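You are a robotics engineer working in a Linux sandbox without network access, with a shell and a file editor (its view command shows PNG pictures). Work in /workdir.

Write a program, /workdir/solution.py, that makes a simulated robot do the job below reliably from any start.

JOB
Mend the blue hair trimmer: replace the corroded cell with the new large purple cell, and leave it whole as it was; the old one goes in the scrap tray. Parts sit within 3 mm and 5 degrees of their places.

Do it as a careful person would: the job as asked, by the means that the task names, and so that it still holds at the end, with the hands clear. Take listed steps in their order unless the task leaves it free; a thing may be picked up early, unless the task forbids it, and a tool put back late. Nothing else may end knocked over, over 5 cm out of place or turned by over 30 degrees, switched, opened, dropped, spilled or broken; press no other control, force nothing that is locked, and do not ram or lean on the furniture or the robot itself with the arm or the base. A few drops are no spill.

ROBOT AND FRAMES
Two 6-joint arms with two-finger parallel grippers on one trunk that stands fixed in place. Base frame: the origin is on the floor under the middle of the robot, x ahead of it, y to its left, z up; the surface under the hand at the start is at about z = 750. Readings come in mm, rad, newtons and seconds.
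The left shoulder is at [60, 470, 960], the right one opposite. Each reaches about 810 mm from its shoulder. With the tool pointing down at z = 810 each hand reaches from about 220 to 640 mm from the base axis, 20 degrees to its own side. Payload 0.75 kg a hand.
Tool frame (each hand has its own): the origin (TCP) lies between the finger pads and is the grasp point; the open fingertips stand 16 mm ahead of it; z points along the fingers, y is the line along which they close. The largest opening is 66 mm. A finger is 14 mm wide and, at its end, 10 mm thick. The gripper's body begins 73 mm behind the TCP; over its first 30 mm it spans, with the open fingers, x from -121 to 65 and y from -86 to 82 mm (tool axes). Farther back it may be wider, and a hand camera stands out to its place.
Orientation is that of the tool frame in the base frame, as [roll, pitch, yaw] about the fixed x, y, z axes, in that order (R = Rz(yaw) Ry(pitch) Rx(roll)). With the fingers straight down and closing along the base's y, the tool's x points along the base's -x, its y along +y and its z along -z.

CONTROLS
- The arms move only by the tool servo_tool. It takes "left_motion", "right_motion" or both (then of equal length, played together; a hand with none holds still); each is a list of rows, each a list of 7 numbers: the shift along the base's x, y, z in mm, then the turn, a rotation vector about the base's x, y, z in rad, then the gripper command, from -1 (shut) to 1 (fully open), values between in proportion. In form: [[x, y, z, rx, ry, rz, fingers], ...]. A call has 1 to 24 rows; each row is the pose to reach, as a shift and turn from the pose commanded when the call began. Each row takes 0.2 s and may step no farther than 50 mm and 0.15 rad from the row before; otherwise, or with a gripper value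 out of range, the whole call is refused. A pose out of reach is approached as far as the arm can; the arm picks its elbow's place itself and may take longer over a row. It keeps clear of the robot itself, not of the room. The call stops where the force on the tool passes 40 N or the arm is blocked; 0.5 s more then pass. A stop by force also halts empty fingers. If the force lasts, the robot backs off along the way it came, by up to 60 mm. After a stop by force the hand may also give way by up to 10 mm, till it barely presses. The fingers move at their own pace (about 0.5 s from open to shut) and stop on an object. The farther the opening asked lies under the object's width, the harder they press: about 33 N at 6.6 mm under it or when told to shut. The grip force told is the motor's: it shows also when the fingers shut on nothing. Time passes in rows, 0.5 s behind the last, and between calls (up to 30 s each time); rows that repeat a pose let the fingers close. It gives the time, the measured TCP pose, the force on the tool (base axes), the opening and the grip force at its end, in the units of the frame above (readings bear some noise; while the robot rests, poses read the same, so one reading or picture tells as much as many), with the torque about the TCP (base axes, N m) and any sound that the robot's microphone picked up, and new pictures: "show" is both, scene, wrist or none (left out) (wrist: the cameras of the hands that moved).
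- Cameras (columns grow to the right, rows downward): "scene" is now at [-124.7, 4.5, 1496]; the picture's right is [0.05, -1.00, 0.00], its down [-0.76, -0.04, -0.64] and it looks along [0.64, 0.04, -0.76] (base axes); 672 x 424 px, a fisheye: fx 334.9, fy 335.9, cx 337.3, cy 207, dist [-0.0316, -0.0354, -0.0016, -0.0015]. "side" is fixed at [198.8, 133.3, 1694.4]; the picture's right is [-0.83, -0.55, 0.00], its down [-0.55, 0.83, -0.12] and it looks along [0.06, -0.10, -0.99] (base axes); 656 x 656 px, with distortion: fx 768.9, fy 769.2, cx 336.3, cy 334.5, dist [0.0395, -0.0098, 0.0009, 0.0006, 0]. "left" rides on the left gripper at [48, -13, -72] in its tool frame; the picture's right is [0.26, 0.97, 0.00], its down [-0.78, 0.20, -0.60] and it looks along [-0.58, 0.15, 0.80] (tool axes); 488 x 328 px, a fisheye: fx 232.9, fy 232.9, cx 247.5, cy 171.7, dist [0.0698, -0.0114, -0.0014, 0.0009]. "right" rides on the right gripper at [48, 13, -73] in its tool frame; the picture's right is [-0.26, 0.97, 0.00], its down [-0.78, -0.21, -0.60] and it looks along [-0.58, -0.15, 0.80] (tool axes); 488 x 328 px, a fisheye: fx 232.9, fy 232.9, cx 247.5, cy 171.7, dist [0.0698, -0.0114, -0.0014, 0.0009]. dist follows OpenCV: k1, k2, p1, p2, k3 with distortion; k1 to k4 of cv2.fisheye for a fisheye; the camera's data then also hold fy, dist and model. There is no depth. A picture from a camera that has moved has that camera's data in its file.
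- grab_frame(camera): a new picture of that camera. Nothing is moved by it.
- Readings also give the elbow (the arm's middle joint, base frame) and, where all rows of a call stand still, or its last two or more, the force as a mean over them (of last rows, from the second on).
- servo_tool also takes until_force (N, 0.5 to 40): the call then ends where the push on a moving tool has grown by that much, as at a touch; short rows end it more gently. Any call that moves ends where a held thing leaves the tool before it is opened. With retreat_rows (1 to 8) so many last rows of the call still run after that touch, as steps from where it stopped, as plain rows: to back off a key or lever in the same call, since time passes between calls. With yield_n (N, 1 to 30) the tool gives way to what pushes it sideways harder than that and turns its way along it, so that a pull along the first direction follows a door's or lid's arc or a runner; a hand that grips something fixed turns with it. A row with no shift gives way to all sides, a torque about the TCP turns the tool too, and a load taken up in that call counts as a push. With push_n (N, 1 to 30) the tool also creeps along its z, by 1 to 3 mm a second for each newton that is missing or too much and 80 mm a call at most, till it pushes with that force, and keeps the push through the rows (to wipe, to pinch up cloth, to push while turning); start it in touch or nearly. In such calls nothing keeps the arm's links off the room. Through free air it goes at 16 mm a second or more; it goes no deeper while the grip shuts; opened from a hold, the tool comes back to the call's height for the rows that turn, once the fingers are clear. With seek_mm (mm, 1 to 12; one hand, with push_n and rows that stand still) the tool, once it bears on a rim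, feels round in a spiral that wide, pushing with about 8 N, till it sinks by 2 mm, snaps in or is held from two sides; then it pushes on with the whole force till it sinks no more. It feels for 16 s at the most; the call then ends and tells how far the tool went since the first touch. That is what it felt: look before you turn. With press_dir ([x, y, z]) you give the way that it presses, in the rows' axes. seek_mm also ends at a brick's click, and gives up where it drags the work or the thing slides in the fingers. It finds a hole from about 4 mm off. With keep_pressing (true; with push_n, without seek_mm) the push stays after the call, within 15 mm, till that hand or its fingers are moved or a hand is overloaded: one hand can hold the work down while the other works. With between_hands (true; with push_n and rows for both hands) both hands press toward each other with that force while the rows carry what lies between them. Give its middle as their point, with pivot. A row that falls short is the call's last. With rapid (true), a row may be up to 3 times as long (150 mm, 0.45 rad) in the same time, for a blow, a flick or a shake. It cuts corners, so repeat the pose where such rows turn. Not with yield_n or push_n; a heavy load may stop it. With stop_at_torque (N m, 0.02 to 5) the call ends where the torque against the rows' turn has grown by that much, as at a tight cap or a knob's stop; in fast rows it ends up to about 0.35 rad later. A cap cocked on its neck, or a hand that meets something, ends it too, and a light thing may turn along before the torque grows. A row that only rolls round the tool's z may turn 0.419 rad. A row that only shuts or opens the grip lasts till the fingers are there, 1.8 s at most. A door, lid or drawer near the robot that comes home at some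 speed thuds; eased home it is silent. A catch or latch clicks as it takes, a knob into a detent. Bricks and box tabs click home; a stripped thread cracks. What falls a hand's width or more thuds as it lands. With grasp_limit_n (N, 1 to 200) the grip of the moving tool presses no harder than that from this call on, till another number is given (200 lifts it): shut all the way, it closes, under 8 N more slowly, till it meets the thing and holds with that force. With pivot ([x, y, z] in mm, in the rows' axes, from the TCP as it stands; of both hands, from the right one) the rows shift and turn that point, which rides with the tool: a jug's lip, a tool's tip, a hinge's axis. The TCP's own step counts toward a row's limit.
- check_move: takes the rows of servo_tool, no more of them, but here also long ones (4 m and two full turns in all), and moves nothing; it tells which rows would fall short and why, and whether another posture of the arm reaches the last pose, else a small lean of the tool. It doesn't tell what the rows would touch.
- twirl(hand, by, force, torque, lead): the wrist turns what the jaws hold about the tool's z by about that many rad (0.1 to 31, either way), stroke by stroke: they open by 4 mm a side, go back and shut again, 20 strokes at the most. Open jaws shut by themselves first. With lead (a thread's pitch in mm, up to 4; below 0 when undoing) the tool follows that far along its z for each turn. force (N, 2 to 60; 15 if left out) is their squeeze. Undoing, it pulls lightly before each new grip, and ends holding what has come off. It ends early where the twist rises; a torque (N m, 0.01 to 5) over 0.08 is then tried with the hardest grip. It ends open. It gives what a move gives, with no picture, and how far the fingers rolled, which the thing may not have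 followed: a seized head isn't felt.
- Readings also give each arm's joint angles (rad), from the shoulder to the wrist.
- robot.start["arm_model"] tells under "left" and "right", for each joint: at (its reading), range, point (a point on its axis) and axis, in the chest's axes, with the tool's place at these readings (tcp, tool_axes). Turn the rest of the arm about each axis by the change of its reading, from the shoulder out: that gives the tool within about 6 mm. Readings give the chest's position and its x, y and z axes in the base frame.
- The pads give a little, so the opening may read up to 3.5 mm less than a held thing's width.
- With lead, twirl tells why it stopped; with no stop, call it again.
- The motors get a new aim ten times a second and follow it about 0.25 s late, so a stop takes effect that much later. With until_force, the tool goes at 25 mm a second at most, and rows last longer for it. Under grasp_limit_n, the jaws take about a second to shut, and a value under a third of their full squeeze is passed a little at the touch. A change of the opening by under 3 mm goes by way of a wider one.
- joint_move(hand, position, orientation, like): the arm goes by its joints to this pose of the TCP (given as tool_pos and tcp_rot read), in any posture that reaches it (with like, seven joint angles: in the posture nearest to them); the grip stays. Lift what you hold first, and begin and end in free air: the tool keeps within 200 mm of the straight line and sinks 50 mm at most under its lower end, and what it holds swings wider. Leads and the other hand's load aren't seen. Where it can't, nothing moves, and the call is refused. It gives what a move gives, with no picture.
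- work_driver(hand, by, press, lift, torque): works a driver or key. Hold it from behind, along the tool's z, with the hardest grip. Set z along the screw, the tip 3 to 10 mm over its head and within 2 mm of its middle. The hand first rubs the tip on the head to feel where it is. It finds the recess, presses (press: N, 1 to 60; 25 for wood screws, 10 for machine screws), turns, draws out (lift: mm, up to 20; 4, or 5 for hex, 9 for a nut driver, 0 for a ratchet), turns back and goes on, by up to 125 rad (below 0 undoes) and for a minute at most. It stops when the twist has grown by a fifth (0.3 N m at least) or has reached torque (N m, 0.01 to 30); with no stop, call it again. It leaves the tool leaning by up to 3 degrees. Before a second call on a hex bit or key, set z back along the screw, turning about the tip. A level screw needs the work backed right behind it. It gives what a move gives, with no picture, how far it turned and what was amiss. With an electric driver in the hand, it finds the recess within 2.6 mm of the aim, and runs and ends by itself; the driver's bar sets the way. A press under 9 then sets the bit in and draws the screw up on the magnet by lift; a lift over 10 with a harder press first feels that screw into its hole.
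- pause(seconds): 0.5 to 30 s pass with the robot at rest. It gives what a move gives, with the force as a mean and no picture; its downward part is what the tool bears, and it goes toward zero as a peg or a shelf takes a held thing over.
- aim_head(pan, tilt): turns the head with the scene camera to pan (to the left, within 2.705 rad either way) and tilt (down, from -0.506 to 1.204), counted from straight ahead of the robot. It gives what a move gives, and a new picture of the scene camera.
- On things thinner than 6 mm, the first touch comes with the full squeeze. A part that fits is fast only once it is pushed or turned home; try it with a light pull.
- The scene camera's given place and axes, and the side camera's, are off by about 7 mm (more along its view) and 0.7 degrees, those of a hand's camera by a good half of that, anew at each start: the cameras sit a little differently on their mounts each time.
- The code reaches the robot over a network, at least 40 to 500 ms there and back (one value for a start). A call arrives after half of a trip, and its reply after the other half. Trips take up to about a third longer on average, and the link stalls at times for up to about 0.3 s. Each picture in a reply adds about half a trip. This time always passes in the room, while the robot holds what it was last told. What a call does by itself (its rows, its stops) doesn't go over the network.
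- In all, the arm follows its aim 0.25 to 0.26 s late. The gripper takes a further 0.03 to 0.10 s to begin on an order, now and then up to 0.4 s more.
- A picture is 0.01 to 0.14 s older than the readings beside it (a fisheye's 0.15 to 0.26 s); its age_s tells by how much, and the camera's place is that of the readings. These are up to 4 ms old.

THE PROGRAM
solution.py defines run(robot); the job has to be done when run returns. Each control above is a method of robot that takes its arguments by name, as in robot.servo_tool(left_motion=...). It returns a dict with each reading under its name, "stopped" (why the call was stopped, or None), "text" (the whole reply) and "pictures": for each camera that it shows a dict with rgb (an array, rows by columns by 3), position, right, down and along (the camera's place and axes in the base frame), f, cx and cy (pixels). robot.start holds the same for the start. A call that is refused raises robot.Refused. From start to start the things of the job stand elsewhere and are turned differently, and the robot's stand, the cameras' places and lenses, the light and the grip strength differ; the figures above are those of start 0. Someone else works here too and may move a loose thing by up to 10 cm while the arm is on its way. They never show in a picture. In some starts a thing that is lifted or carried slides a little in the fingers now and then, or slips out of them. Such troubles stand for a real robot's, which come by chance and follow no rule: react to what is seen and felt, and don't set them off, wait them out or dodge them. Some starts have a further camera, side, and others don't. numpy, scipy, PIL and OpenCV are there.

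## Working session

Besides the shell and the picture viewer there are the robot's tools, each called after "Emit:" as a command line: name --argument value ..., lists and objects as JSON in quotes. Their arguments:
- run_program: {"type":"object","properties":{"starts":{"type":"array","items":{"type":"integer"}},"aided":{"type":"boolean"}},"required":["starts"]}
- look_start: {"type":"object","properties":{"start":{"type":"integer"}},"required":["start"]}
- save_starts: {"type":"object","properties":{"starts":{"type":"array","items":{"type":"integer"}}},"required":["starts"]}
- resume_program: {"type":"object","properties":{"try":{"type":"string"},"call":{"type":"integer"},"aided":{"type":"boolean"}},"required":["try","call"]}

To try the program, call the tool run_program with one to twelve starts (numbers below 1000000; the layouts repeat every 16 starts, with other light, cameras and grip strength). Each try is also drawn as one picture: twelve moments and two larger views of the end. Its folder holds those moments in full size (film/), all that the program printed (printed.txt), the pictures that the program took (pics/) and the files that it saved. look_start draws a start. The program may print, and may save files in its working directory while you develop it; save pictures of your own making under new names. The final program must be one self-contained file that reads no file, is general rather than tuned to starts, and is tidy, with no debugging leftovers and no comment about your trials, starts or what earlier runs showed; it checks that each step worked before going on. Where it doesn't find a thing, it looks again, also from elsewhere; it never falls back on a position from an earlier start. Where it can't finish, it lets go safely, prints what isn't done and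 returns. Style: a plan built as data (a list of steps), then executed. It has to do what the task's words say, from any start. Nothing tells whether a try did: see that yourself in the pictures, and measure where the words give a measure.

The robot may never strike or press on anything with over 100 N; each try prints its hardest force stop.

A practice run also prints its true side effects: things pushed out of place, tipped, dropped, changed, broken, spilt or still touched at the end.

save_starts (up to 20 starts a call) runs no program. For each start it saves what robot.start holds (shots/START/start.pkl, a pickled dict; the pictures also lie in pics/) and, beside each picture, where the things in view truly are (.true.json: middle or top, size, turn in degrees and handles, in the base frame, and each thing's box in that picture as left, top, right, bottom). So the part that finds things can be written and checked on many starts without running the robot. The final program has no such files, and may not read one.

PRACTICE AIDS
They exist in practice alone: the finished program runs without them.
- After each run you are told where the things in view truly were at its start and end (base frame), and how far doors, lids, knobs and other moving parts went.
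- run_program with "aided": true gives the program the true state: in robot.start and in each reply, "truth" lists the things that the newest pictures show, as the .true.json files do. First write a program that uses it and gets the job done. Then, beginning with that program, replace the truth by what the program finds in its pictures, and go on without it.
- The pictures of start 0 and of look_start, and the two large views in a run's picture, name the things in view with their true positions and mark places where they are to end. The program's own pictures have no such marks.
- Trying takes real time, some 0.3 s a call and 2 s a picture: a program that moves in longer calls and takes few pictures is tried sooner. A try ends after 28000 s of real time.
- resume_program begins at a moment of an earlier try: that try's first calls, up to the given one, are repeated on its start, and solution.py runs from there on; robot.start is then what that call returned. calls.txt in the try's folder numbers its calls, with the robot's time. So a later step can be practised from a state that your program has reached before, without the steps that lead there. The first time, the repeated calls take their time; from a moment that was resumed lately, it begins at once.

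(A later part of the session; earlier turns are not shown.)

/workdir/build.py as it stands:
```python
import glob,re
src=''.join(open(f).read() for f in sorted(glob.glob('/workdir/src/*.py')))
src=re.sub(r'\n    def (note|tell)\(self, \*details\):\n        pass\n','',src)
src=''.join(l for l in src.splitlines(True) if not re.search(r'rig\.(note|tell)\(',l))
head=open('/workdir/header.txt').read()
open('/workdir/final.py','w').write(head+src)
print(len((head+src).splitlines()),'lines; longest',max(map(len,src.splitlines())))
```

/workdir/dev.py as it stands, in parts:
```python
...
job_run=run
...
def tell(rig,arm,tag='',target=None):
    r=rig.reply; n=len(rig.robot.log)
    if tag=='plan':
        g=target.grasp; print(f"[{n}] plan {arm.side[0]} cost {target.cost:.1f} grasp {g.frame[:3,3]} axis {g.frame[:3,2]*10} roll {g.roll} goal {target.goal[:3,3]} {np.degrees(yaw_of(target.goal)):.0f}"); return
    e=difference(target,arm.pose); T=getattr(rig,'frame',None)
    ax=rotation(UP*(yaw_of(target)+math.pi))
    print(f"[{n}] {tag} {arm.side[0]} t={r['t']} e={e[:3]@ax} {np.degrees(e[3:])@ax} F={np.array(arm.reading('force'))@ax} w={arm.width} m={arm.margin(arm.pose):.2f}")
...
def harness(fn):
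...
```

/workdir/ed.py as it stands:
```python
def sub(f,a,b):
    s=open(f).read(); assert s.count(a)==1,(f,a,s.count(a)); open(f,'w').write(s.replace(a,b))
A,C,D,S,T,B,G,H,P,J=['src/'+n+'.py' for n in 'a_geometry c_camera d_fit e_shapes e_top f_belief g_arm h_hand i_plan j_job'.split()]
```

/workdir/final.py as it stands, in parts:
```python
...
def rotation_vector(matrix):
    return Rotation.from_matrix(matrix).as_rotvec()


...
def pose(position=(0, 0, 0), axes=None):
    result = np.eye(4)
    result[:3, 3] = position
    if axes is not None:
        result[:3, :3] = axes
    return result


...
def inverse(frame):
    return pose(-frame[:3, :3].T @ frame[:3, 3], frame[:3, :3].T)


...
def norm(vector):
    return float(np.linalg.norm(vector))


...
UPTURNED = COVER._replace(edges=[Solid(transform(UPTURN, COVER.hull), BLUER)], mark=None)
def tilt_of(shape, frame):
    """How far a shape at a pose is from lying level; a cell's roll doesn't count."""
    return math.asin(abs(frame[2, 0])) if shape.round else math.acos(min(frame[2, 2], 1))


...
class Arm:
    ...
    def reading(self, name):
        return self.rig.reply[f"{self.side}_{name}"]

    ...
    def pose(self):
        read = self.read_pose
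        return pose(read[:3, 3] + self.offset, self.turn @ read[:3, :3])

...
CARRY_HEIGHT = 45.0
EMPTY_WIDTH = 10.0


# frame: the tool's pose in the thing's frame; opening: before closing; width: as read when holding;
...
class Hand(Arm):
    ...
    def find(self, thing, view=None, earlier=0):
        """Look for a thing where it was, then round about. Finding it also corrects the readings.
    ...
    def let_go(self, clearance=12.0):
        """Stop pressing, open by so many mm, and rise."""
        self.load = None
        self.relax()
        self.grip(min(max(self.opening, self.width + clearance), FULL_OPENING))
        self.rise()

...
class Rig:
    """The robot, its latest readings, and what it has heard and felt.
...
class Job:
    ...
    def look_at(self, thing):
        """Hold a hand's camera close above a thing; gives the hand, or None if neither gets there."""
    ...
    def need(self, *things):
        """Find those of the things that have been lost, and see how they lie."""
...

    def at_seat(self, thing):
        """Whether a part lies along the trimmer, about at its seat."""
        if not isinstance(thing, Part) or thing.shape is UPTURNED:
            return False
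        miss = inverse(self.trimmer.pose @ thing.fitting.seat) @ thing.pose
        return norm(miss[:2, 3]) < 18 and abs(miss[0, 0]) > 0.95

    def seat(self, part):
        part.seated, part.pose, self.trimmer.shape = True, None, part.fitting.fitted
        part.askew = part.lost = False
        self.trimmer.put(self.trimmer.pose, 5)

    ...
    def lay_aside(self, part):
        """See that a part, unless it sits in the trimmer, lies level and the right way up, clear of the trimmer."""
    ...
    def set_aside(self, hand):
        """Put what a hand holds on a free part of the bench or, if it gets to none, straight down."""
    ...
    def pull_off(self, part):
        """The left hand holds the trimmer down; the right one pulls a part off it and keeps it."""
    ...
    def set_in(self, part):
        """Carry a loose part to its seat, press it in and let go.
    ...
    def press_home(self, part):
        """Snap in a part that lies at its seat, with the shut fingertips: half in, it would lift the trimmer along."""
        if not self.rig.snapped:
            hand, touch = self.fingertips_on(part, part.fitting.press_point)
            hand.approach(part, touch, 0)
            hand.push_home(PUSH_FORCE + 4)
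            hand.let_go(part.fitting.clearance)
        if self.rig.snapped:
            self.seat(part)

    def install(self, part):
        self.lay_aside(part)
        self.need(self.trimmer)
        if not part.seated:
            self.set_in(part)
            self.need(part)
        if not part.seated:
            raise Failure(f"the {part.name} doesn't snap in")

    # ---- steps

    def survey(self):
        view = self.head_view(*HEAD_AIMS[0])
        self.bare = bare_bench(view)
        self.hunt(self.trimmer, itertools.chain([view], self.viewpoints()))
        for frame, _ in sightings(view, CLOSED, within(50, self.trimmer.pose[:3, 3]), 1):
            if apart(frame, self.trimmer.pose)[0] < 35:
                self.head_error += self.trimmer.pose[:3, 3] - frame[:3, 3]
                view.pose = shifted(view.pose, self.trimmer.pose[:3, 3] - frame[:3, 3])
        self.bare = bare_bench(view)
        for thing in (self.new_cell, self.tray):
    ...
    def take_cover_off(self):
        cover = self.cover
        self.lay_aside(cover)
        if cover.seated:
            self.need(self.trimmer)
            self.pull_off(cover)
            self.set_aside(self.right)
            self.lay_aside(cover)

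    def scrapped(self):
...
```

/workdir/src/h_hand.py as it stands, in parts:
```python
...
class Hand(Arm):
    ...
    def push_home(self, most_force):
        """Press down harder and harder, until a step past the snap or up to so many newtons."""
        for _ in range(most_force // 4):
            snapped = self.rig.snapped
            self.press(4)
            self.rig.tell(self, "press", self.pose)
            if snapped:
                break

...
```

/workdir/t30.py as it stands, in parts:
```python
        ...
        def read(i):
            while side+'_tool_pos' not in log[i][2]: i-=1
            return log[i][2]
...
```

View /workdir/runs/052_start124/film.png

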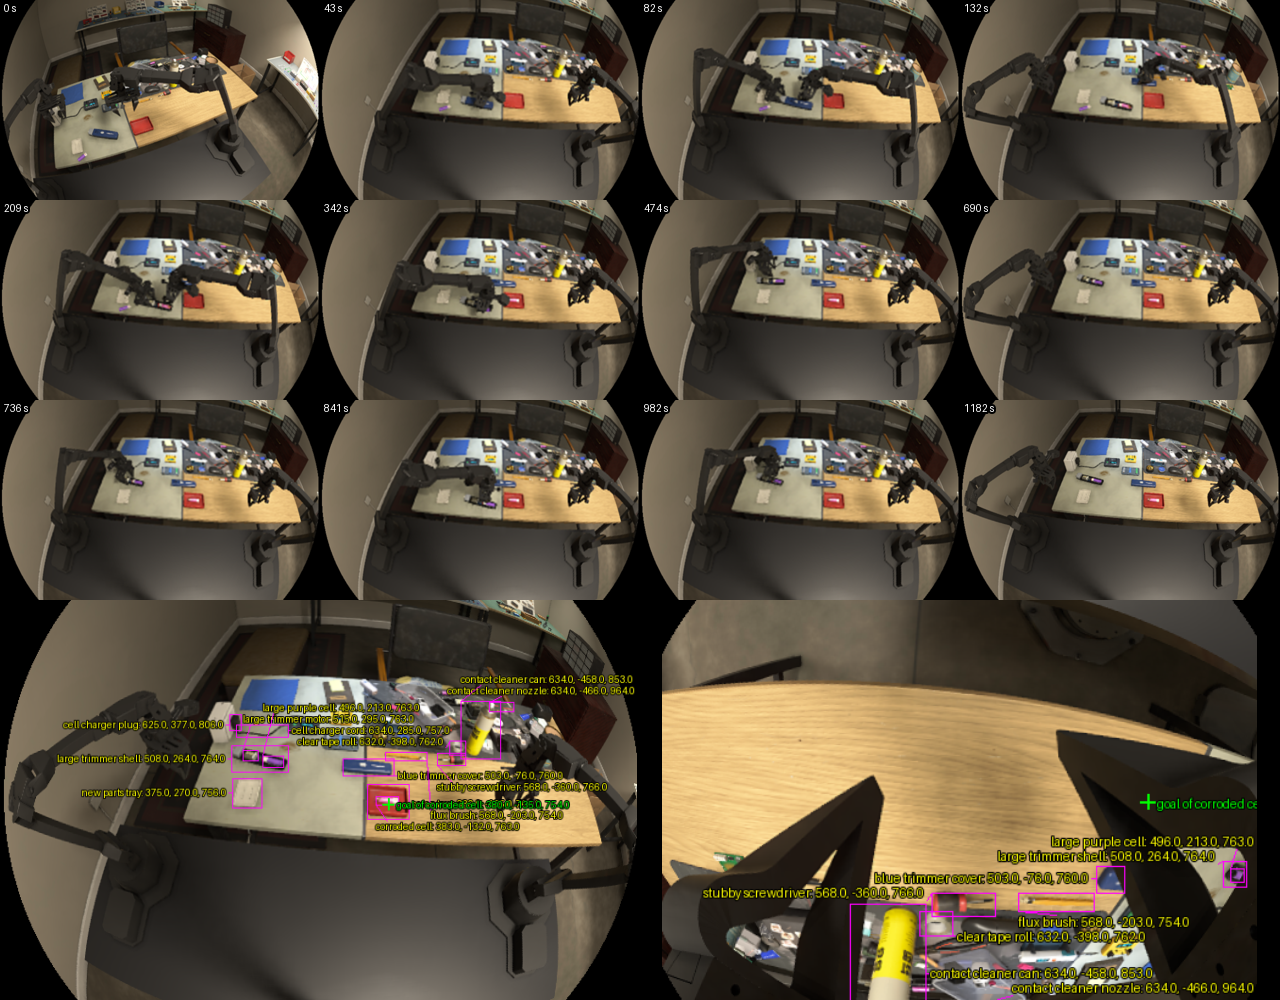

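```bash
cd /workdir && cp -r src bak/src_0140 && cat > p2.py <<'EOF'
from ed import *
sub(J,'''    def at_seat(self, thing):
        """Whether a part lies along the trimmer, about at its seat."""
        if not isinstance(thing, Part) or thing.shape is UPTURNED:
            return False
        miss = inverse(self.trimmer.pose @ thing.fitting.seat) @ thing.pose
        return norm(miss[:2, 3]) < 18 and abs(miss[0, 0]) > 0.95
''','''    def at_seat(self, thing, closely=False):
        """Whether a part lies along the trimmer, about at its seat or closely so."""
        if not isinstance(thing, Part) or thing.shape is UPTURNED:
            return False
        miss = inverse(self.trimmer.pose @ thing.fitting.seat) @ thing.pose
        if closely:
            return norm(miss[:3, 3]) < 7 and miss[0, 0] > 0.995
        return norm(miss[:2, 3]) < 18 and abs(miss[0, 0]) > 0.95
''')
sub(J,'''            hand.let_go(part.fitting.clearance)
        if self.rig.snapped:
            self.seat(part)

    def install(self, part):
        self.lay_aside(part)
        self.need(self.trimmer)
        if not part.seated:
            self.set_in(part)
            self.need(part)
        if not part.seated:
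''','''            hand.let_go(part.fitting.clearance)
        if self.rig.snapped or self.at_seat(part, closely=True):
            self.seat(part)

    def take_off(self, part):
        """See that a part is off the trimmer and lies aside."""
        self.lay_aside(part)
        if part.seated:
            self.need(self.trimmer)
            self.pull_off(part)
            self.set_aside(self.right)
            self.lay_aside(part)

    def install(self, part):
        """Fit a part. One that is in its seat, but wasn't heard to snap, is taken off and fitted anew."""
        self.lay_aside(part)
        if not self.rig.snapped:
            self.take_off(part)
        self.need(self.trimmer)
        if not part.seated:
            self.set_in(part)
            self.need(part)
        if not (part.seated and self.rig.snapped):
''')
sub(J,'''        cover = self.cover
        self.lay_aside(cover)
        if cover.seated:
            self.need(self.trimmer)
            self.pull_off(cover)
            self.set_aside(self.right)
            self.lay_aside(cover)
''','''        self.take_off(self.cover)
''')
EOF
PYTHONPATH=/workdir python p2.py && cat >> dev.py <<'EOF'
_at_seat=Job.at_seat
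def at_seat(job,thing,closely=False):
    r=_at_seat(job,thing,closely)
    if isinstance(thing,Part) and (r or closely):
        m=inverse(job.trimmer.pose@thing.fitting.seat)@thing.pose
        print(f'[{len(job.rig.robot.log)}] AT_SEAT {thing.name} closely={closely} {r} {m[:3,3]} {np.degrees(rotation_vector(m[:3,:3]))} {m[0,0]:.4f}')
    return r
Job.at_seat=at_seat
def drill_deaf(px,misses=(0,2)):
    listen=Rig.listen; n=[0]
    def l2(rig,reply):
        if 'snap' in str(reply.get('heard')):
            n[0]+=1
            if n[0]-1 in misses: print('Trouble: DEAF',len(px.log)); return reply
        return listen(rig,reply)
    Rig.listen=l2
    job_run(px)
EOF
cat > solution.py <<'EOF'
import sys; sys.path.insert(0,'/workdir')
import dev
run=dev.harness(dev.drill_deaf)
EOF
python build.py
```

```text
1926 lines; longest 119
```

Emit:
run_program --starts '[124,125,126,130]'

```text
start 124: the program ran to its end; ended at 1802 s after 724 calls; force stops 1, the hardest at 44 N; side effects: none; picture: runs/053_start124/film.png
truly, at the start (base frame, mm): large trimmer shell middle [405.0, 95.0, 764.0], turned -118.0 degrees; large purple cell middle [296.0, 244.0, 759.0], turned 116.0 degrees; blue trimmer cover middle [397.0, 80.0, 769.0], turned -118.0 degrees; scrap tray top [380.0, -135.0, 754.0], turned -90.0 degrees; scrap tray middle [380.0, -135.0, 762.0], turned -90.0 degrees; new parts tray middle [375.0, 270.0, 756.0], turned -90.0 degrees; battery cell middle [605.0, -30.0, 759.0], turned 180.0 degrees; flux brush middle [568.0, -203.0, 754.0], turned -92.0 degrees; battery cell middle [605.0, 12.0, 759.0], turned 180.0 degrees; spare cell tray middle [605.0, 10.0, 754.0], turned 90.0 degrees; battery cell middle [605.0, 54.0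, 759.0], turned 180.0 degrees; brass wool pot middle [634.0, -118.0, 766.0], turned 90.0 degrees; cell charger plug middle [625.0, 377.0, 806.0], turned 0.0 degrees; flux tin lid middle [634.0, -198.0, 768.0], turned 90.0 degrees; cell charger cord middle [634.0, 285.0, 757.0]; flux tin middle [634.0, -198.0, 761.0], turned 90.0 degrees
truly, at the end (base frame, mm): large trimmer shell middle [524.0, 288.0, 764.0], turned 136.0 degrees; large purple cell middle [487.0, 325.0, 763.0], turned 137.0 degrees; blue trimmer cover middle [512.0, 300.0, 769.0], turned 136.0 degrees; corroded cell middle [385.0, -133.0, 763.0], turned 89.0 degrees; scrap tray top [381.0, -135.0, 754.0], turned -90.0 degrees; scrap tray middle [381.0, -135.0, 762.0], turned -90.0 degrees; flux brush middle [568.0, -203.0, 754.0], turned -92.0 degrees; new parts tray middle [376.0, 270.0, 756.0], turned -90.0 degrees; battery cell middle [605.0, -30.0, 759.0], turned 180.0 degrees; brass wool pot middle [634.0, -118.0, 766.0], turned 90.0 degrees; flux tin lid middle [634.0, -198.0, 768.0], turned 90.0 degrees; flux tin middle [634.0, -198.0, 761.0], turned 90.0 degrees; battery cell middle [605.0, 12.0, 759.0], turned 180.0 degrees; spare cell tray middle [605.0, 10.0, 754.0], turned 90.0 degrees; stubby screwdriver middle [568.0, -360.0, 766.0], turned 95.0 degrees; computer mouse middle [635.0, -300.0, 772.0], turned 174.0 degrees
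truly, parts that move: soldering iron button slides from 0 (shut) to 1 (open) mm: -0 at the start, -0 to -0 on the way, -0 at the end; contact cleaner nozzle slides from 0 (shut) to 3 (open) mm: -0 at the start, -0 to -0 on the way, -0 at the end; charger button slides from 0 (shut) to 1 (open) mm: -0 at the start, -0 to -0 on the way, -0 at the end; cell charger spring contact slides from -1 (shut) to 2 (open) mm: -0.6 at the start, -0.6 to -0.6 on the way, -0.6 at the end
Trouble: the corroded cell lies elsewhere
Trouble: the corroded cell isn't where it was
Trouble: DEAF 236
Trouble: the new cell doesn't snap in
Trouble: DEAF 403
Trouble: stopped in row 3 (left hand): the force on the tool passed its limit at 44 N (the readings are from a
Trouble: something is in the way of the cover
Trouble: the trimmer isn't where it was
Trouble: the trimmer is nowhere to be seen
END calls 724 t 1801.6 real 2725 cpu 566
pt(job,step)
  File "/workdir/src/j_job.py", line 460, in attempt
    step(self)
    ~~~~^^^^^^
  File "/workdir/src/j_job.py", line 425, in put_cover_on
    self.install(self.cover)
    ~~~~~~~~~~~~^^^^^^^^^^^^
  File "/workdir/src/j_job.py", line 370, in install
    self.need(self.trimmer)
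    ~~~~~~~~~^^^^^^^^^^^^^^
  File "/workdir/src/j_job.py", line 98, in need
    self.hunt(thing, self.viewpoints())
    ~~~~~~~~~^^^^^^^^^^^^^^^^^^^^^^^^^^
  File "/workdir/dev.py", line 222, in hunt
    if _HUNTS[0]>=LIMIT: raise RuntimeError('three hopeless hunts: '+thing.name)
                         ^^^^^^^^^^^^^^^^^^^^^^^^^^^^^^^^^^^^^^^^^^^^^^^^^^^^^^^
RuntimeError: three hopeless hunts: trimmer

start 125: the program ran to its end; ended at 707 s after 466 calls; force stops 0; side effects: none; picture: runs/053_start125/film.png
truly, at the start (base frame, mm): large trimmer shell middle [388.0, -22.0, 764.0], turned -84.0 degrees; large purple cell middle [314.0, -13.0, 759.0], turned -111.0 degrees; blue trimmer cover middle [390.0, -40.0, 769.0], turned -84.0 degrees; scrap tray top [380.0, -235.0, 754.0], turned -90.0 degrees; scrap tray middle [380.0, -235.0, 762.0], turned -90.0 degrees; new parts tray middle [375.0, 170.0, 756.0], turned -90.0 degrees; flux brush middle [568.0, -303.0, 754.0], turned -92.0 degrees; battery cell middle [605.0, -130.0, 759.0], turned -180.0 degrees; battery cell middle [605.0, -88.0, 759.0], turned -180.0 degrees; spare cell tray middle [605.0, -90.0, 754.0], turned 90.0 degrees; brass wool pot middle [634.0, -218.0, 766.0], turned 90.0 degrees; battery cell middle [605.0, -46.0, 759.0], turned -180.0 degrees; flux tin lid middle [634.0, -298.0, 768.0], turned 90.0 degrees; flux tin middle [634.0, -298.0, 761.0], turned 90.0 degrees; cell charger plug middle [625.0, 277.0, 806.0], turned 0.0 degrees; cell charger cord middle [634.0, 185.0, 757.0]
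truly, at the end (base frame, mm): large trimmer shell middle [374.0, -14.0, 764.0], turned -95.0 degrees; large purple cell middle [370.0, -66.0, 763.0], turned -95.0 degrees; blue trimmer cover middle [373.0, -31.0, 769.0], turned -95.0 degrees; corroded cell middle [383.0, -235.0, 763.0], turned -90.0 degrees; scrap tray top [380.0, -235.0, 754.0], turned -90.0 degrees; scrap tray middle [380.0, -235.0, 762.0], turned -90.0 degrees; new parts tray middle [375.0, 170.0, 756.0], turned -90.0 degrees; stubby screwdriver middle [568.0, -460.0, 766.0], turned 95.0 degrees; flux brush middle [568.0, -303.0, 754.0], turned -92.0 degrees; contact cleaner nozzle middle [634.0, -566.0, 964.0], slid to -0.0 (shut 0.0, open 3.0); cell charger plug middle [625.0, 277.0, 806.0], turned 0.0 degrees; computer mouse middle [635.0, -400.0, 772.0], turned 174.0 degrees; contact cleaner can middle [634.0, -558.0, 853.0], turned 90.0 degrees; flux tin lid middle [634.0, -298.0, 768.0], turned 90.0 degrees; clear tape roll middle [632.0, -498.0, 762.0], turned 90.0 degrees; flux tin middle [634.0, -298.0, 761.0], turned 90.0 degrees
truly, parts that move: contact cleaner nozzle slides from 0 (shut) to 3 (open) mm: -0 at the start, -0 to -0 on the way, -0 at the end; charger button slides from 0 (shut) to 1 (open) mm: -0 at the start, -0 to -0 on the way, -0 at the end; cell charger spring contact slides from -1 (shut) to 2 (open) mm: -0.6 at the start, -0.6 to -0.6 on the way, -0.6 at the end; cell tester spring contact slides from -1 (shut) to 2 (open) mm: -0.6 at the start, -0.6 to -0.6 on the way, -0.6 at the end
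Trouble: DEAF 157
Trouble: the new cell doesn't snap in
Trouble: DEAF 313
Trouble: the cover doesn't snap in
Done: the trimmer has its new cell and is closed; the corroded cell is in the scrap tray.
END calls 466 t 707.0 real 1136 cpu 135

start 126: the program ran to its end; ended at 921 s after 491 calls; force stops 0; side effects: none; picture: runs/053_start126/film.png
truly, at the start (base frame, mm): large trimmer shell middle [427.0, 4.0, 764.0], turned -103.0 degrees; large purple cell middle [542.0, -110.0, 759.0], turned 77.0 degrees; blue trimmer cover middle [423.0, -12.0, 769.0], turned -103.0 degrees; scrap tray top [430.0, -235.0, 754.0], turned -90.0 degrees; scrap tray middle [430.0, -235.0, 762.0], turned -90.0 degrees; new parts tray middle [425.0, 170.0, 756.0], turned -90.0 degrees; flux brush middle [618.0, -303.0, 754.0], turned -92.0 degrees; flux tin lid middle [684.0, -298.0, 768.0], turned 90.0 degrees; brass wool pot middle [684.0, -218.0, 766.0], turned 90.0 degrees; flux tin middle [684.0, -298.0, 761.0], turned 90.0 degrees; battery cell middle [655.0, -130.0, 759.0], turned 180.0 degrees; stubby screwdriver middle [618.0, -460.0, 766.0], turned 95.0 degrees; computer mouse middle [685.0, -400.0, 772.0], turned 174.0 degrees; battery cell middle [655.0, -88.0, 759.0], turned 180.0 degrees; spare cell tray middle [655.0, -90.0, 754.0], turned 90.0 degrees; soldering iron button middle [754.0, -268.0, 794.0], slid to -0.0 (shut 0.0, open 1.0)
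truly, at the end (base frame, mm): large trimmer shell middle [421.0, 30.0, 764.0], turned -110.0 degrees; large purple cell middle [403.0, -19.0, 763.0], turned -109.0 degrees; blue trimmer cover middle [415.0, 14.0, 769.0], turned -111.0 degrees; corroded cell middle [430.0, -233.0, 763.0], turned -90.0 degrees; scrap tray top [430.0, -235.0, 754.0], turned -90.0 degrees; scrap tray middle [430.0, -235.0, 762.0], turned -90.0 degrees; new parts tray middle [425.0, 170.0, 756.0], turned -90.0 degrees; stubby screwdriver middle [618.0, -460.0, 766.0], turned 95.0 degrees; flux brush middle [618.0, -303.0, 754.0], turned -92.0 degrees
truly, parts that move: soldering iron button slides from 0 (shut) to 1 (open) mm: -0 at the start, -0 to -0 on the way, -0 at the end; contact cleaner nozzle slides from 0 (shut) to 3 (open) mm: -0 at the start, -0 to -0 on the way, -0 at the end; charger button slides from 0 (shut) to 1 (open) mm: -0 at the start, -0 to -0 on the way, -0 at the end; cell charger spring contact slides from -1 (shut) to 2 (open) mm: -0.6 at the start, -0.6 to -0.6 on the way, -0.6 at the end
Trouble: DEAF 166
Trouble: the new cell doesn't snap in
Trouble: DEAF 335
Trouble: the cover doesn't snap in
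Done: the trimmer has its new cell and is closed; the corroded cell is in the scrap tray.
END calls 491 t 920.4 real 1396 cpu 140

start 130: the program ran to its end; ended at 945 s after 585 calls; force stops 0; side effects: none; picture: runs/053_start130/film.png
truly, at the start (base frame, mm): large trimmer shell middle [459.0, 29.0, 764.0], turned -10.0 degrees; large purple cell middle [370.0, 303.0, 759.0], turned -55.0 degrees; blue trimmer cover middle [476.0, 26.0, 769.0], turned -10.0 degrees; scrap tray top [430.0, -185.0, 754.0], turned -90.0 degrees; new parts tray middle [425.0, 220.0, 756.0], turned -90.0 degrees; scrap tray middle [430.0, -185.0, 762.0], turned -90.0 degrees; cell charger plug middle [675.0, 327.0, 806.0], turned 0.0 degrees; cell charger cord middle [684.0, 235.0, 757.0]
truly, at the end (base frame, mm): large trimmer shell middle [453.0, 34.0, 764.0], turned -13.0 degrees; large purple cell middle [504.0, 23.0, 763.0], turned -14.0 degrees; blue trimmer cover middle [470.0, 30.0, 769.0], turned -13.0 degrees; corroded cell middle [432.0, -183.0, 763.0], turned 90.0 degrees; scrap tray top [430.0, -185.0, 754.0], turned -90.0 degrees; new parts tray middle [425.0, 220.0, 756.0], turned -90.0 degrees; scrap tray middle [430.0, -185.0, 762.0], turned -90.0 degrees; stubby screwdriver middle [618.0, -410.0, 766.0], turned 95.0 degrees; flux brush middle [618.0, -253.0, 754.0], turned -92.0 degrees; contact cleaner nozzle middle [684.0, -516.0, 964.0], slid to -0.0 (shut 0.0, open 3.0)
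truly, parts that move: contact cleaner nozzle slides from 0 (shut) to 3 (open) mm: -0 at the start, -0 to -0 on the way, -0 at the end; charger button slides from 0 (shut) to 1 (open) mm: -0 at the start, -0 to -0 on the way, -0 at the end; soldering iron button slides from 0 (shut) to 1 (open) mm: -0 at the start, -0 to -0 on the way, -0 at the end; cell charger spring contact slides from -1 (shut) to 2 (open) mm: -0.6 at the start, -0.6 to -0.6 on the way, -0.6 at the end
Trouble: DEAF 195
Trouble: the new cell doesn't snap in
Trouble: DEAF 361
Trouble: the cover doesn't snap in
Done: the trimmer has its new cell and is closed; the corroded cell is in the scrap tray.
END calls 585 t 944.5 real 1585 cpu 206
```

```bash
cd /workdir; grep -h AT_SEAT runs/053_*/out.txt | cut -c1-150; sed -n '/DEAF 403/,$p' runs/053_start124/out.txt | cut -c1-175 | head -75
```

```text
[246] AT_SEAT new cell closely=False True [1.2 2.2 3.9] [-0.   0.6 -0.7] 0.9999
[267] AT_SEAT new cell closely=True True [ 0.5 -2.7  2.5] [-0.1 -2.2 -2.1] 0.9986
[435] AT_SEAT cover closely=False True [ 3.7  0.5 -1. ] [13.8 -3.5  1.7] 0.9977
[167] AT_SEAT new cell closely=False True [-2.3 -4.4  0.8] [0.  0.2 0. ] 1.0000
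[183] AT_SEAT new cell closely=True True [-1.5 -3.1 -0.2] [ 0.   0.7 -0.8] 0.9998
[346] AT_SEAT cover closely=False True [ 4.2 -1.9  0.3] [-0.1 -1.7  1.6] 0.9992
[364] AT_SEAT cover closely=True True [-1.1 -1.3 -1.7] [-0.6 -0.6  0.1] 1.0000
[176] AT_SEAT new cell closely=False True [-1.  -2.5  3.8] [ 0.1 -2.4  0.4] 0.9991
[195] AT_SEAT new cell closely=True True [-2.1 -1.4  1.3] [ 0.1  0.3 -0.1] 1.0000
[369] AT_SEAT cover closely=False True [ 2.7 -1.4 -3.8] [-0.1 -1.2  0.3] 0.9998
[389] AT_SEAT cover closely=True True [-5.7 -3.1 -2.4] [-1.5 -1.1 -2.3] 0.9991
[204] AT_SEAT new cell closely=False True [-0.5 -0.3  1.6] [ 0.  -2.7  0.9] 0.9988
[220] AT_SEAT new cell closely=True True [-1.8  0.8  5. ] [ 0.1  2.  -0.3] 0.9994
[397] AT_SEAT cover closely=False True [ 5.  -2.3  2.9] [-12.2  -0.3  -0.9] 0.9999
[415] AT_SEAT cover closely=True True [ 1.2 -0.1  2.1] [ 0.2 -1.1 -0.5] 0.9998
Trouble: DEAF 403
[403] press r t=787.5 e=[0. 0. 0.] [0. 0. 0.] F=[ 1.2 -0.5 10.2] w=44.3 m=0.25
[404] press r t=789.1 e=[0. 0. 0.] [0. 0. 0.] F=[ 0.  -0.2 12.2] w=44.3 m=0.25
[405] press r t=790.6 e=[0. 0. 0.] [0. 0. 0.] F=[-5.8  2.1 17.6] w=44.3 m=0.24
[410] see r loaded 0.03/3 at [310.7  78.8 751.4] -85.8 d=[-21.4  -9.    1.4] [-0.  -0.   8.2] err=[11.2 -5.5 -0.5] [0.  0.9 2.7]
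[412] see r loaded 0.06/11 at [297.8  40.2 747.7] -98.1 d=[ 17.9 -19.3  -2.3] [-0.1 -0.2 -4.2] err=[11.2 -5.5 -0.5] [0.  0.9 2.7]
[414] held r cover 0.99/168 d=[-0.4 -0.2  0.4] [-0.5  0.9  0. ] w=44.3
[417] lower 12 r t=815.2 e=[ 0.4 -1.2  9.5] [-0.3 -0.4  0. ] F=[-0.2  1.3 -0.2] w=44.3 m=0.23
[418] lower 9 r t=816.3 e=[ 0.9 -1.5  6.2] [-0.2 -0.2 -0. ] F=[-1.5  1.1 -1.3] w=44.3 m=0.23
[419] lower 6 r t=817.4 e=[-0.2 -1.1  3. ] [-0.2 -0.2 -0. ] F=[ 5.5 -2.   0. ] w=44.3 m=0.23
[420] lower 3 r t=818.6 e=[0.7 0.2 0.8] [ 0.3 -0.2 -0. ] F=[-7.5  2.5 -2.3] w=44.3 m=0.23
[421] lower 0 r t=819.7 e=[ 0.4 -0.6 -0.2] [-0.1  0.  -0.1] F=[ 0.7 -1.   4.9] w=44.3 m=0.23
[422] press r t=821.3 e=[0. 0. 0.] [0. 0. 0.] F=[ 3.  -1.5  9.7] w=44.3 m=0.23
[423] press r t=822.8 e=[0. 0. 0.] [0. 0. 0.] F=[-1.7  0.7 16.3] w=44.3 m=0.23
[424] press r t=824.3 e=[0. 0. 0.] [0. 0. 0.] F=[-4.9  1.  20.4] w=44.3 m=0.23
[435] see r cover 0.69/85 at [318.5  53.1 749. ] -92.7 d=[0.1 0.3 0.2] [ 0.3  0.2 -0.2] err=[11.2 -5.5 -0.5] [0.  0.9 2.7]
[435] STUDY True [313.2  37.5 768.8] rpy [ 13.8  -3.6 -92.7] true ?
[435] AT_SEAT cover closely=False True [ 3.7  0.5 -1. ] [13.8 -3.5  1.7] 0.9977
[439] see l cover 1.00/135 at [320.6  62.7 748. ] -93.5 d=[-9.8  1.5 -0.8] [-13.2   2.9  -1.1] err=[11.2  5.6  3.3] [-1.7  1.9  4.3]
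[441] see l cover 0.78/129 at [317.7  65.6 744.7] -93.7 d=[-2.8 -3.1 -3.2] [-1.5  1.1 -0.2] err=[11.2  5.6  3.3] [-1.7  1.9  4.3]
[446] press l t=874.3 e=[0. 0. 0.] [0. 0. 0.] F=[ 6.6  3.7 21.8] w=0.1 m=0.43
[447] press l t=875.9 e=[0. 0. 0.] [0. 0. 0.] F=[ 1.5  1.  29.1] w=0.1 m=0.43
[448] press l t=877.4 e=[0. 0. 0.] [0. 0. 0.] F=[ 0.1  0.6 36.1] w=0.1 m=0.43
[449] !! t=878.6 ['stops so far: 1, the hardest at 44 N', 'stopped in row 3 (left hand): the force on the tool passed its limit at 44 N (the readings are from after the stop);
Trouble: stopped in row 3 (left hand): the force on the tool passed its limit at 44 N (the readings are from after the stop); the commanded pose is now the measured one
[456] plan l wide cost 6.3 at [12.   0.  17.5] axis [-2.5  0.  -9.7] roll 0 open 66.0 goal [437.7 185.6] 26
[458] see l cover 1.00/141 at [324.4  58.1 750.6] -93.8 d=[7.1 7.1 6. ] [ 0.6 -1.4 -0.2] err=[11.2  5.6  3.3] [-1.7  1.9  4.3]
[460] see l cover 1.00/171 at [324.7  58.3 751.8] -94.1 d=[-0.2  0.3  1.2] [-0.7  0.2 -0.3] err=[11.2  5.6  3.3] [-1.7  1.9  4.3]
[464] see l cover 1.00/198 at [324.9  58.8 752.4] -94.1 d=[-0.5  0.1  0.7] [-0.2  0.1  0. ] err=[11.2  5.6  3.3] [-1.7  1.9  4.3]
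[469] at grasp l t=911.2 e=[ 0.4 -1.5 -0.9] [ 0.1  0.2 -0.3] F=[ 3.4  1.6 -1.9] w=65.8 m=0.28
[470] gripped l t=912.8 e=[ 0.1 -2.2 -0.7] [-0.2  0.1 -0.1] F=[ 4.8  2.8 -0.3] w=44.5 m=0.28
[472] held l cover 0.99/168 d=[-0.3 -0.1  0.5] [-0.1 -0.2 -0.1] w=44.5
[475] held l cover 1.00/170 d=[-0.1  0.2  0.1] [0.3 0.  0.1] w=44.5
[476] lower 14 l t=924.4 e=[ 1.3  0.5 12.2] [ 0.5 -0.1  0.1] F=[ 1.  -0.   2.6] w=44.5 m=0.43
[477] lower 7 l t=925.6 e=[ 1.6 -0.7 11.1] [ 0.1 -0.1  0.4] F=[-0.5  3.5 11.5] w=44.5 m=0.43
Trouble: something is in the way of the cover
[480] plan l wide cost 7.8 at [12.4  0.  16.9] axis [-2.5 -0.  -9.7] roll 0 open 66.0 goal [526.1 293.7] 106
[482] held l cover 1.00/173 d=[-0.1  0.2 -0.3] [-0.1  0.6 -0.1] w=44.5
[483] lower 14 l t=937.0 e=[ 1.4  1.5 11.9] [ 0.4 -0.1 -0.1] F=[ 0.4 -0.3  1.4] w=44.5 m=0.50
[484] lower 7 l t=938.1 e=[-1.7 -2.3 10.9] [-0.5  0.5  0.4] F=[3.2 4.5 9.1] w=44.5 m=0.48
[489] see l cover 0.96/135 at [527.2 294.1 748.8] 106.4 d=[ 0.  -1.2  8.5] [ 1.6 -1.6  0.8] err=[11.2  5.6  3.3] [-1.7  1.9  4.3]
[492] plan l wide cost 0.1 at [12.   0.  17.5] axis [-2.5  0.  -9.7] roll 0 open 66.0 goal [318.2  56.8] -94
[494] see l cover 1.00/127 at [526.5 293.8 740.6] 105.8 d=[ 0.3 -0.1  0.3] [ 0.6 -0.1  0.1] err=[ 8.2  7.2 -6. ] [-2.9  0.6  3.6]
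[496] see l cover 0.99/166 at [526.2 293.8 740.7] 105.4 d=[0.4 0.2 0.4] [ 0.3  0.1 -0.2] err=[ 7.8  6.9 -6.2] [-3.   0.4  3.5]
[500] see l cover 0.99/197 at [526.3 293.5 741.4] 105.4 d=[0.1 0.3 1.1] [ 0.3  0.3 -0.2] err=[ 8.1  6.6 -6.5] [-2.9  0.4  3.6]
[502] at grasp l t=968.8 e=[-0.1  0.1 -0.5] [ 0.1 -0.2  0.4] F=[-0.9 -3.4 -1.5] w=65.8 m=0.54
[503] gripped l t=970.3 e=[-0.5  0.8 -0.2] [-0.  -0.2 -0.1] F=[-1.  -1.6  0.4] w=44.4 m=0.53
[505] held l cover 0.99/170 d=[0.1 0.1 0.9] [-0.2  0.4 -0.2] w=44.4
[509] see l loaded 0.10/19 at [317.   38.9 761.9] -90.5 d=[18.  -0.  11.9] [-0.   1.   3.5] err=[ 8.3  6.5 -7.3] [-2.8  0.5  3.7]
[511] see l loaded 0.01/3 at [327.5  42.3 746.3] -87.4 d=[13.9 10.3 -3.7] [-0.   0.1  6.6] err=[ 8.3  6.5 -7.3] [-2.8  0.5  3.7]
Trouble: the trimmer isn't where it was
[513] plan l wide cost 13.0 at [11.8 -0.1 16.7] axis [-2.4  0.  -9.7] roll 0 open 66.0 goal [529.2 293. ] 136
[517] held l cover 1.00/172 d=[ 0.2  0.1 -0.1] [ 0.3 -0.2  0. ] w=44.4
[518] lower 14 l t=1020.6 e=[ 0.9  0.4 12. ] [ 0.1 -0.3  0. ] F=[-0.4 -0.1  0.5] w=44.4 m=0.40
[519] lower 7 l t=1021.7 e=[2.3 0.6 4.7] [ 0.1 -0.3 -0.1] F=[-0.  -0.6  0.4] w=44.4 m=0.38
[520] lower 3 l t=1022.9 e=[ 0.3 -0.4  1. ] [ 0.1 -0.2  0.1] F=[ 4.4  1.9 -0.1] w=44.4 m=0.38
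[521] lower -1 l t=1024.0 e=[-0.6 -1.1  0.7] [-0.1  0.3  0.1] F=[ 0.1  0.1 10.9] w=44.4 m=0.36
[522] lower -5 l t=1025.2 e=[-1.5 -1.5  0.8] [-0.2  0.6  0.1] F=[ 2.9  1.1 13.9] w=44.4 m=0.36
[527] see l cover 1.00/139 at [531.3 293.  739.4] 136.6 d=[-1.4 -1.5 -0.9] [ 0.5 -0.6  0.5] err=[ 8.3  6.5 -7.3] [-2.8  0.5  3.7]
[533] see l loaded 0.12/44 at [298.2  47.8 755.6] -91.8 d=[ 10.3 -19.4   5.6] [ 2.2 -1.6  2.2] err=[ 5.5  6.9 -6.7] [-2.9 -0.1  3.2]
[539] see r loaded 0.27/87 at [ 368.3 -137.5  731. ] 91.9 d=[ 16.5  -8.3 -19. ] [0.5 0.2 1.9] err=[11.2 -5.5 -0.5] [0.  0.9 2.7]
[541] see r loaded 0.18/70 at [ 246.7 -134.5  761.5] 90.9 d=[  7.  -11.7  11.5] [ 2.8 -0.5  0.9] err=[11.2 -5.5 -0.5] [0.  0.9 2.7]
[547] see r loaded 0.26/90 at [ 369.7 -155.   732.1] 92.1 d=[-14.9 -15.  -17.9] [ 0.3 -0.3  7.1] err=[11.2 -5.5 -0.5] [0.  0.9 2.7]
[549] see r loaded 0.16/55 at [ 252.4 -127.   744. ] 86.7 d=[ 12.  -19.9  -6. ] [-0.3 -1.  -3.3] err=[11.2 -5.5 -0.5] [0.  0.9 2.7]
[555] see r loaded 0.23/81 at [ 368.3 -154.2  735.4] 91.9 d=[ -0.2  -5.8 -14.6] [-0.3  0.1  1.9] err=[11.2 -5.5 -0.5] [0.  0.9 2.7]
[557] see r loaded 0.17/67 at [ 247.8 -131.7  757.8] 89.4 d=[  9.8 -10.3   7.8] [ 0.3 -1.3 -0.6] err=[11.2 -5.5 -0.5] [0.  0.9 2.7]
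[563] see l loaded 0.19/70 at [258.2 -13.3 761.7] 90.2 d=[ 8.2  1.8 11.7] [0.1 5.  0.2] err=[ 5.5  6.9 -6.7] [-2.9 -0.1  3.2]
[568] see l loaded 0.08/29 at [199.4 -31.2 760.4] -31.1 d=[ -5.9 -17.1  10.4] [-0.8 -1.2  8.9] err=[ 5.5  6.9 -6.7] [-2.9 -0.1  3.2]
[572] see l loaded 0.19/65 at [257.5 133.7 733.4] 89.9 d=[ -9.8   0.  -16.6] [-0.5 -1.2 -0.1] err=[ 5.5  6.9 -6.7] [-2.9 -0.1  3.2]
[577] see l loaded 0.09/34 at [344.2 -63.5 758.6] 150.4 d=[-17.8  19.9   8.6] [-1.1 -3.1  5.4] err=[ 5.5  6.9 -6.7] [-2.9 -0.1  3.2]
[582] see r loaded 0.11/42 at [423.5 -91.3 758.1] 163.3 d=[ 0.4 19.5  8.1] [0.7 0.1 3.3] err=[11.2 -5.5 -0.5] [0.  0.9 2.7]
[588] see l loaded 0.17/63 at [257.8 234.2 765.3] 89.9 d=[ 6.6 10.6 15.3] [ 2.7  1.  -5.2] err=[ 5.5  6.9 -6.7] [-2.9 -0.1  3.2]
[593] see r loaded 0.22/80 at [400.4 -92.7 740. ] 2.7 d=[ -8.8 -16.1 -10. ] [-1.2 -0.  -7.3] err=[11.2 -5.5 -0.5] [0.  0.9 2.7]
[595] see r loaded 0.08/30 at [ 330.9 -164.8  754.6] 102.2 d=[-13.3 -16.7   4.6] [ 0.9 -0.1 -7.8] err=[11.2 -5.5 -0.5] [0.  0.9 2.7]
[600] see l loaded 0.14/50 at [200.5 150.5 754.3] 93.4 d=[ 3.8 20.7  4.3] [-0.5  1.9 -1.6] err=[ 5.5  6.9 -6.7] [-2.9 -0.1  3.2]
```

```bash
cd /workdir && grep -h "\] press" runs/05[13]*/out.txt runs/04[456]*/out.txt | grep -E "w=-?0\.[0-9]" | sed -E 's/.*F=\[ *([^ ]+) +([^ ]+) +([^]]+)\].*/\3/' | tr '\n' ' '; echo; grep -h -B1 -A1 "heard: snap" runs/05[13]*/out.txt runs/04[456]*/out.txt | grep "\] press" | sed -E 's/.*F=\[ *([^ ]+) +([^ ]+) +([^]]+)\].*/\3/' | sort -n | tr '\n' ' ' | tail -c 600
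cat > p3.py <<'EOF'
from ed import *
sub(J,'''    def at_seat(self, thing, closely=False):
        """Whether a part lies along the trimmer, about at its seat or closely so."""
        if not isinstance(thing, Part) or thing.shape is UPTURNED:
            return False
        miss = inverse(self.trimmer.pose @ thing.fitting.seat) @ thing.pose
        if closely:
            return norm(miss[:3, 3]) < 7 and miss[0, 0] > 0.995
        return norm(miss[:2, 3]) < 18 and abs(miss[0, 0]) > 0.95
''','''    def off_seat(self, part):
        """A part's pose in the frame of its seat."""
        return inverse(self.trimmer.pose @ part.fitting.seat) @ part.pose

    def at_seat(self, thing):
        """Whether a part lies along the trimmer, about at its seat."""
        if not isinstance(thing, Part) or thing.shape is UPTURNED:
            return False
        miss = self.off_seat(thing)
        return norm(miss[:2, 3]) < 18 and abs(miss[0, 0]) > 0.95

    def check_seat(self, part):
        """Look whether a part lies right in its seat. If so it counts as seated, since it may be fast there."""
        hand = self.look_at(self.trimmer)
        self.trimmer.shape = part.fitting.fitted
        seen = hand and hand.find(self.trimmer) and hand.find(part)
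        self.trimmer.shape = part.fitting.bare
        miss = self.off_seat(part)
        if seen and norm(miss[:3, 3]) < 7 and miss[0, 0] > 0.995:
            self.seat(part)
''')
sub(J,'''        if self.rig.snapped or self.at_seat(part, closely=True):
''','''        if self.rig.snapped:
''')
sub(J,'''            self.need(part)
            if part.seated:
                return
''','''            self.need(part)
            if not part.seated and self.at_seat(part):
                self.check_seat(part)
            if part.seated:
                return
''')
sub(H,'''            self.rig.tell(self, "press", self.pose)
            if snapped:
''','''            self.rig.tell(self, "press", self.pose)
            if snapped or self.reading("force")[2] > HARD_PRESS:
''')
sub(H,'''EMPTY_WIDTH = 10.0
''','''EMPTY_WIDTH = 10.0
HARD_PRESS = 27.0  # a force reading at which pressing goes no further
''')
s=open('dev.py').read()
a=s.index('_at_seat=Job.at_seat'); b=s.index('def drill_deaf')
s=s[:a]+'''_off=Job.off_seat
def off_seat(job,thing):
    m=_off(job,thing)
    if norm(m[:2,3])<30: print(f'[{len(job.rig.robot.log)}] OFF_SEAT {sys._getframe(1).f_code.co_name} {thing.name} {m[:3,3]} {np.degrees(rotation_vector(m[:3,:3]))} {m[0,0]:.4f}')
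    return m
Job.off_seat=off_seat
'''+s[b:]
open('dev.py','w').write(s)
EOF
PYTHONPATH=/workdir python p3.py && python build.py && cat > solution.py <<'EOF'
import sys; sys.path.insert(0,'/workdir')
import dev
dev.LIMIT=1
run=dev.harness(dev.drill_deaf)
EOF
```

```text
11.3 13.3 21.6 25.1 21.8 29.1 36.1 9.2 16.5 21.1 25.8 16.4 21.9 24.5 30.4 8.  13.1 18.1 24.1 15.5 19.6 26.4 31.1 6.7 13.8 19.  23.2 12.7 18.  21.6 25.7 12.5 19.9 23.6 30.8 35.5 15.9 19.4 22.3 27.6 15.4 19.7 22.7 30.6 37.2 7.7 12.3 17.5 21.7 9.4 15.6 19.9 25.2 7.5 12.2 19.9 3.  7.5 14.2 9.  8.8 13.9 15.6 21.4 28.9 32.7 12.  16.5 22.  26.7 9.6 12.5 15.9 17.6 6.8 10.4 11.9 19.  15.7 17.4 23.5 28.7 13.1 19.  22.  27.3 6.5 11.  17.2 13.  19.2 21.8 31.2 13.6 
3.  5.8 5.9 6.5 6.5 7.5 7.5 7.6 7.7 7.8 8.  8.4 8.6 8.8 8.8 8.8 8.8 8.9 9.  9.3 9.5 9.8 10.1 10.1 10.3 10.4 10.5 10.6 10.7 10.7 11.  11.2 11.2 11.5 11.8 11.9 12.  12.2 12.2 12.5 12.5 12.7 13.2 13.3 13.6 15.4 15.6 15.6 15.9 15.9 17.5 18.1 18.4 19.4 19.9 21.7 22.3 1941 lines; longest 119
```

```bash
cd /workdir && python - <<'EOF'
from ed import *
sub(H,'HARD_PRESS = 27.0','HARD_PRESS = 25.0')
sub(J,'norm(miss[:3, 3]) < 7 and miss[0, 0] > 0.995:','norm(miss[:3, 3]) < 7 and miss[0, 0] > 0.995 and tilt_of(part.shape, miss) < 0.1:')
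EOF
python build.py
```

```text
1941 lines; longest 119
```

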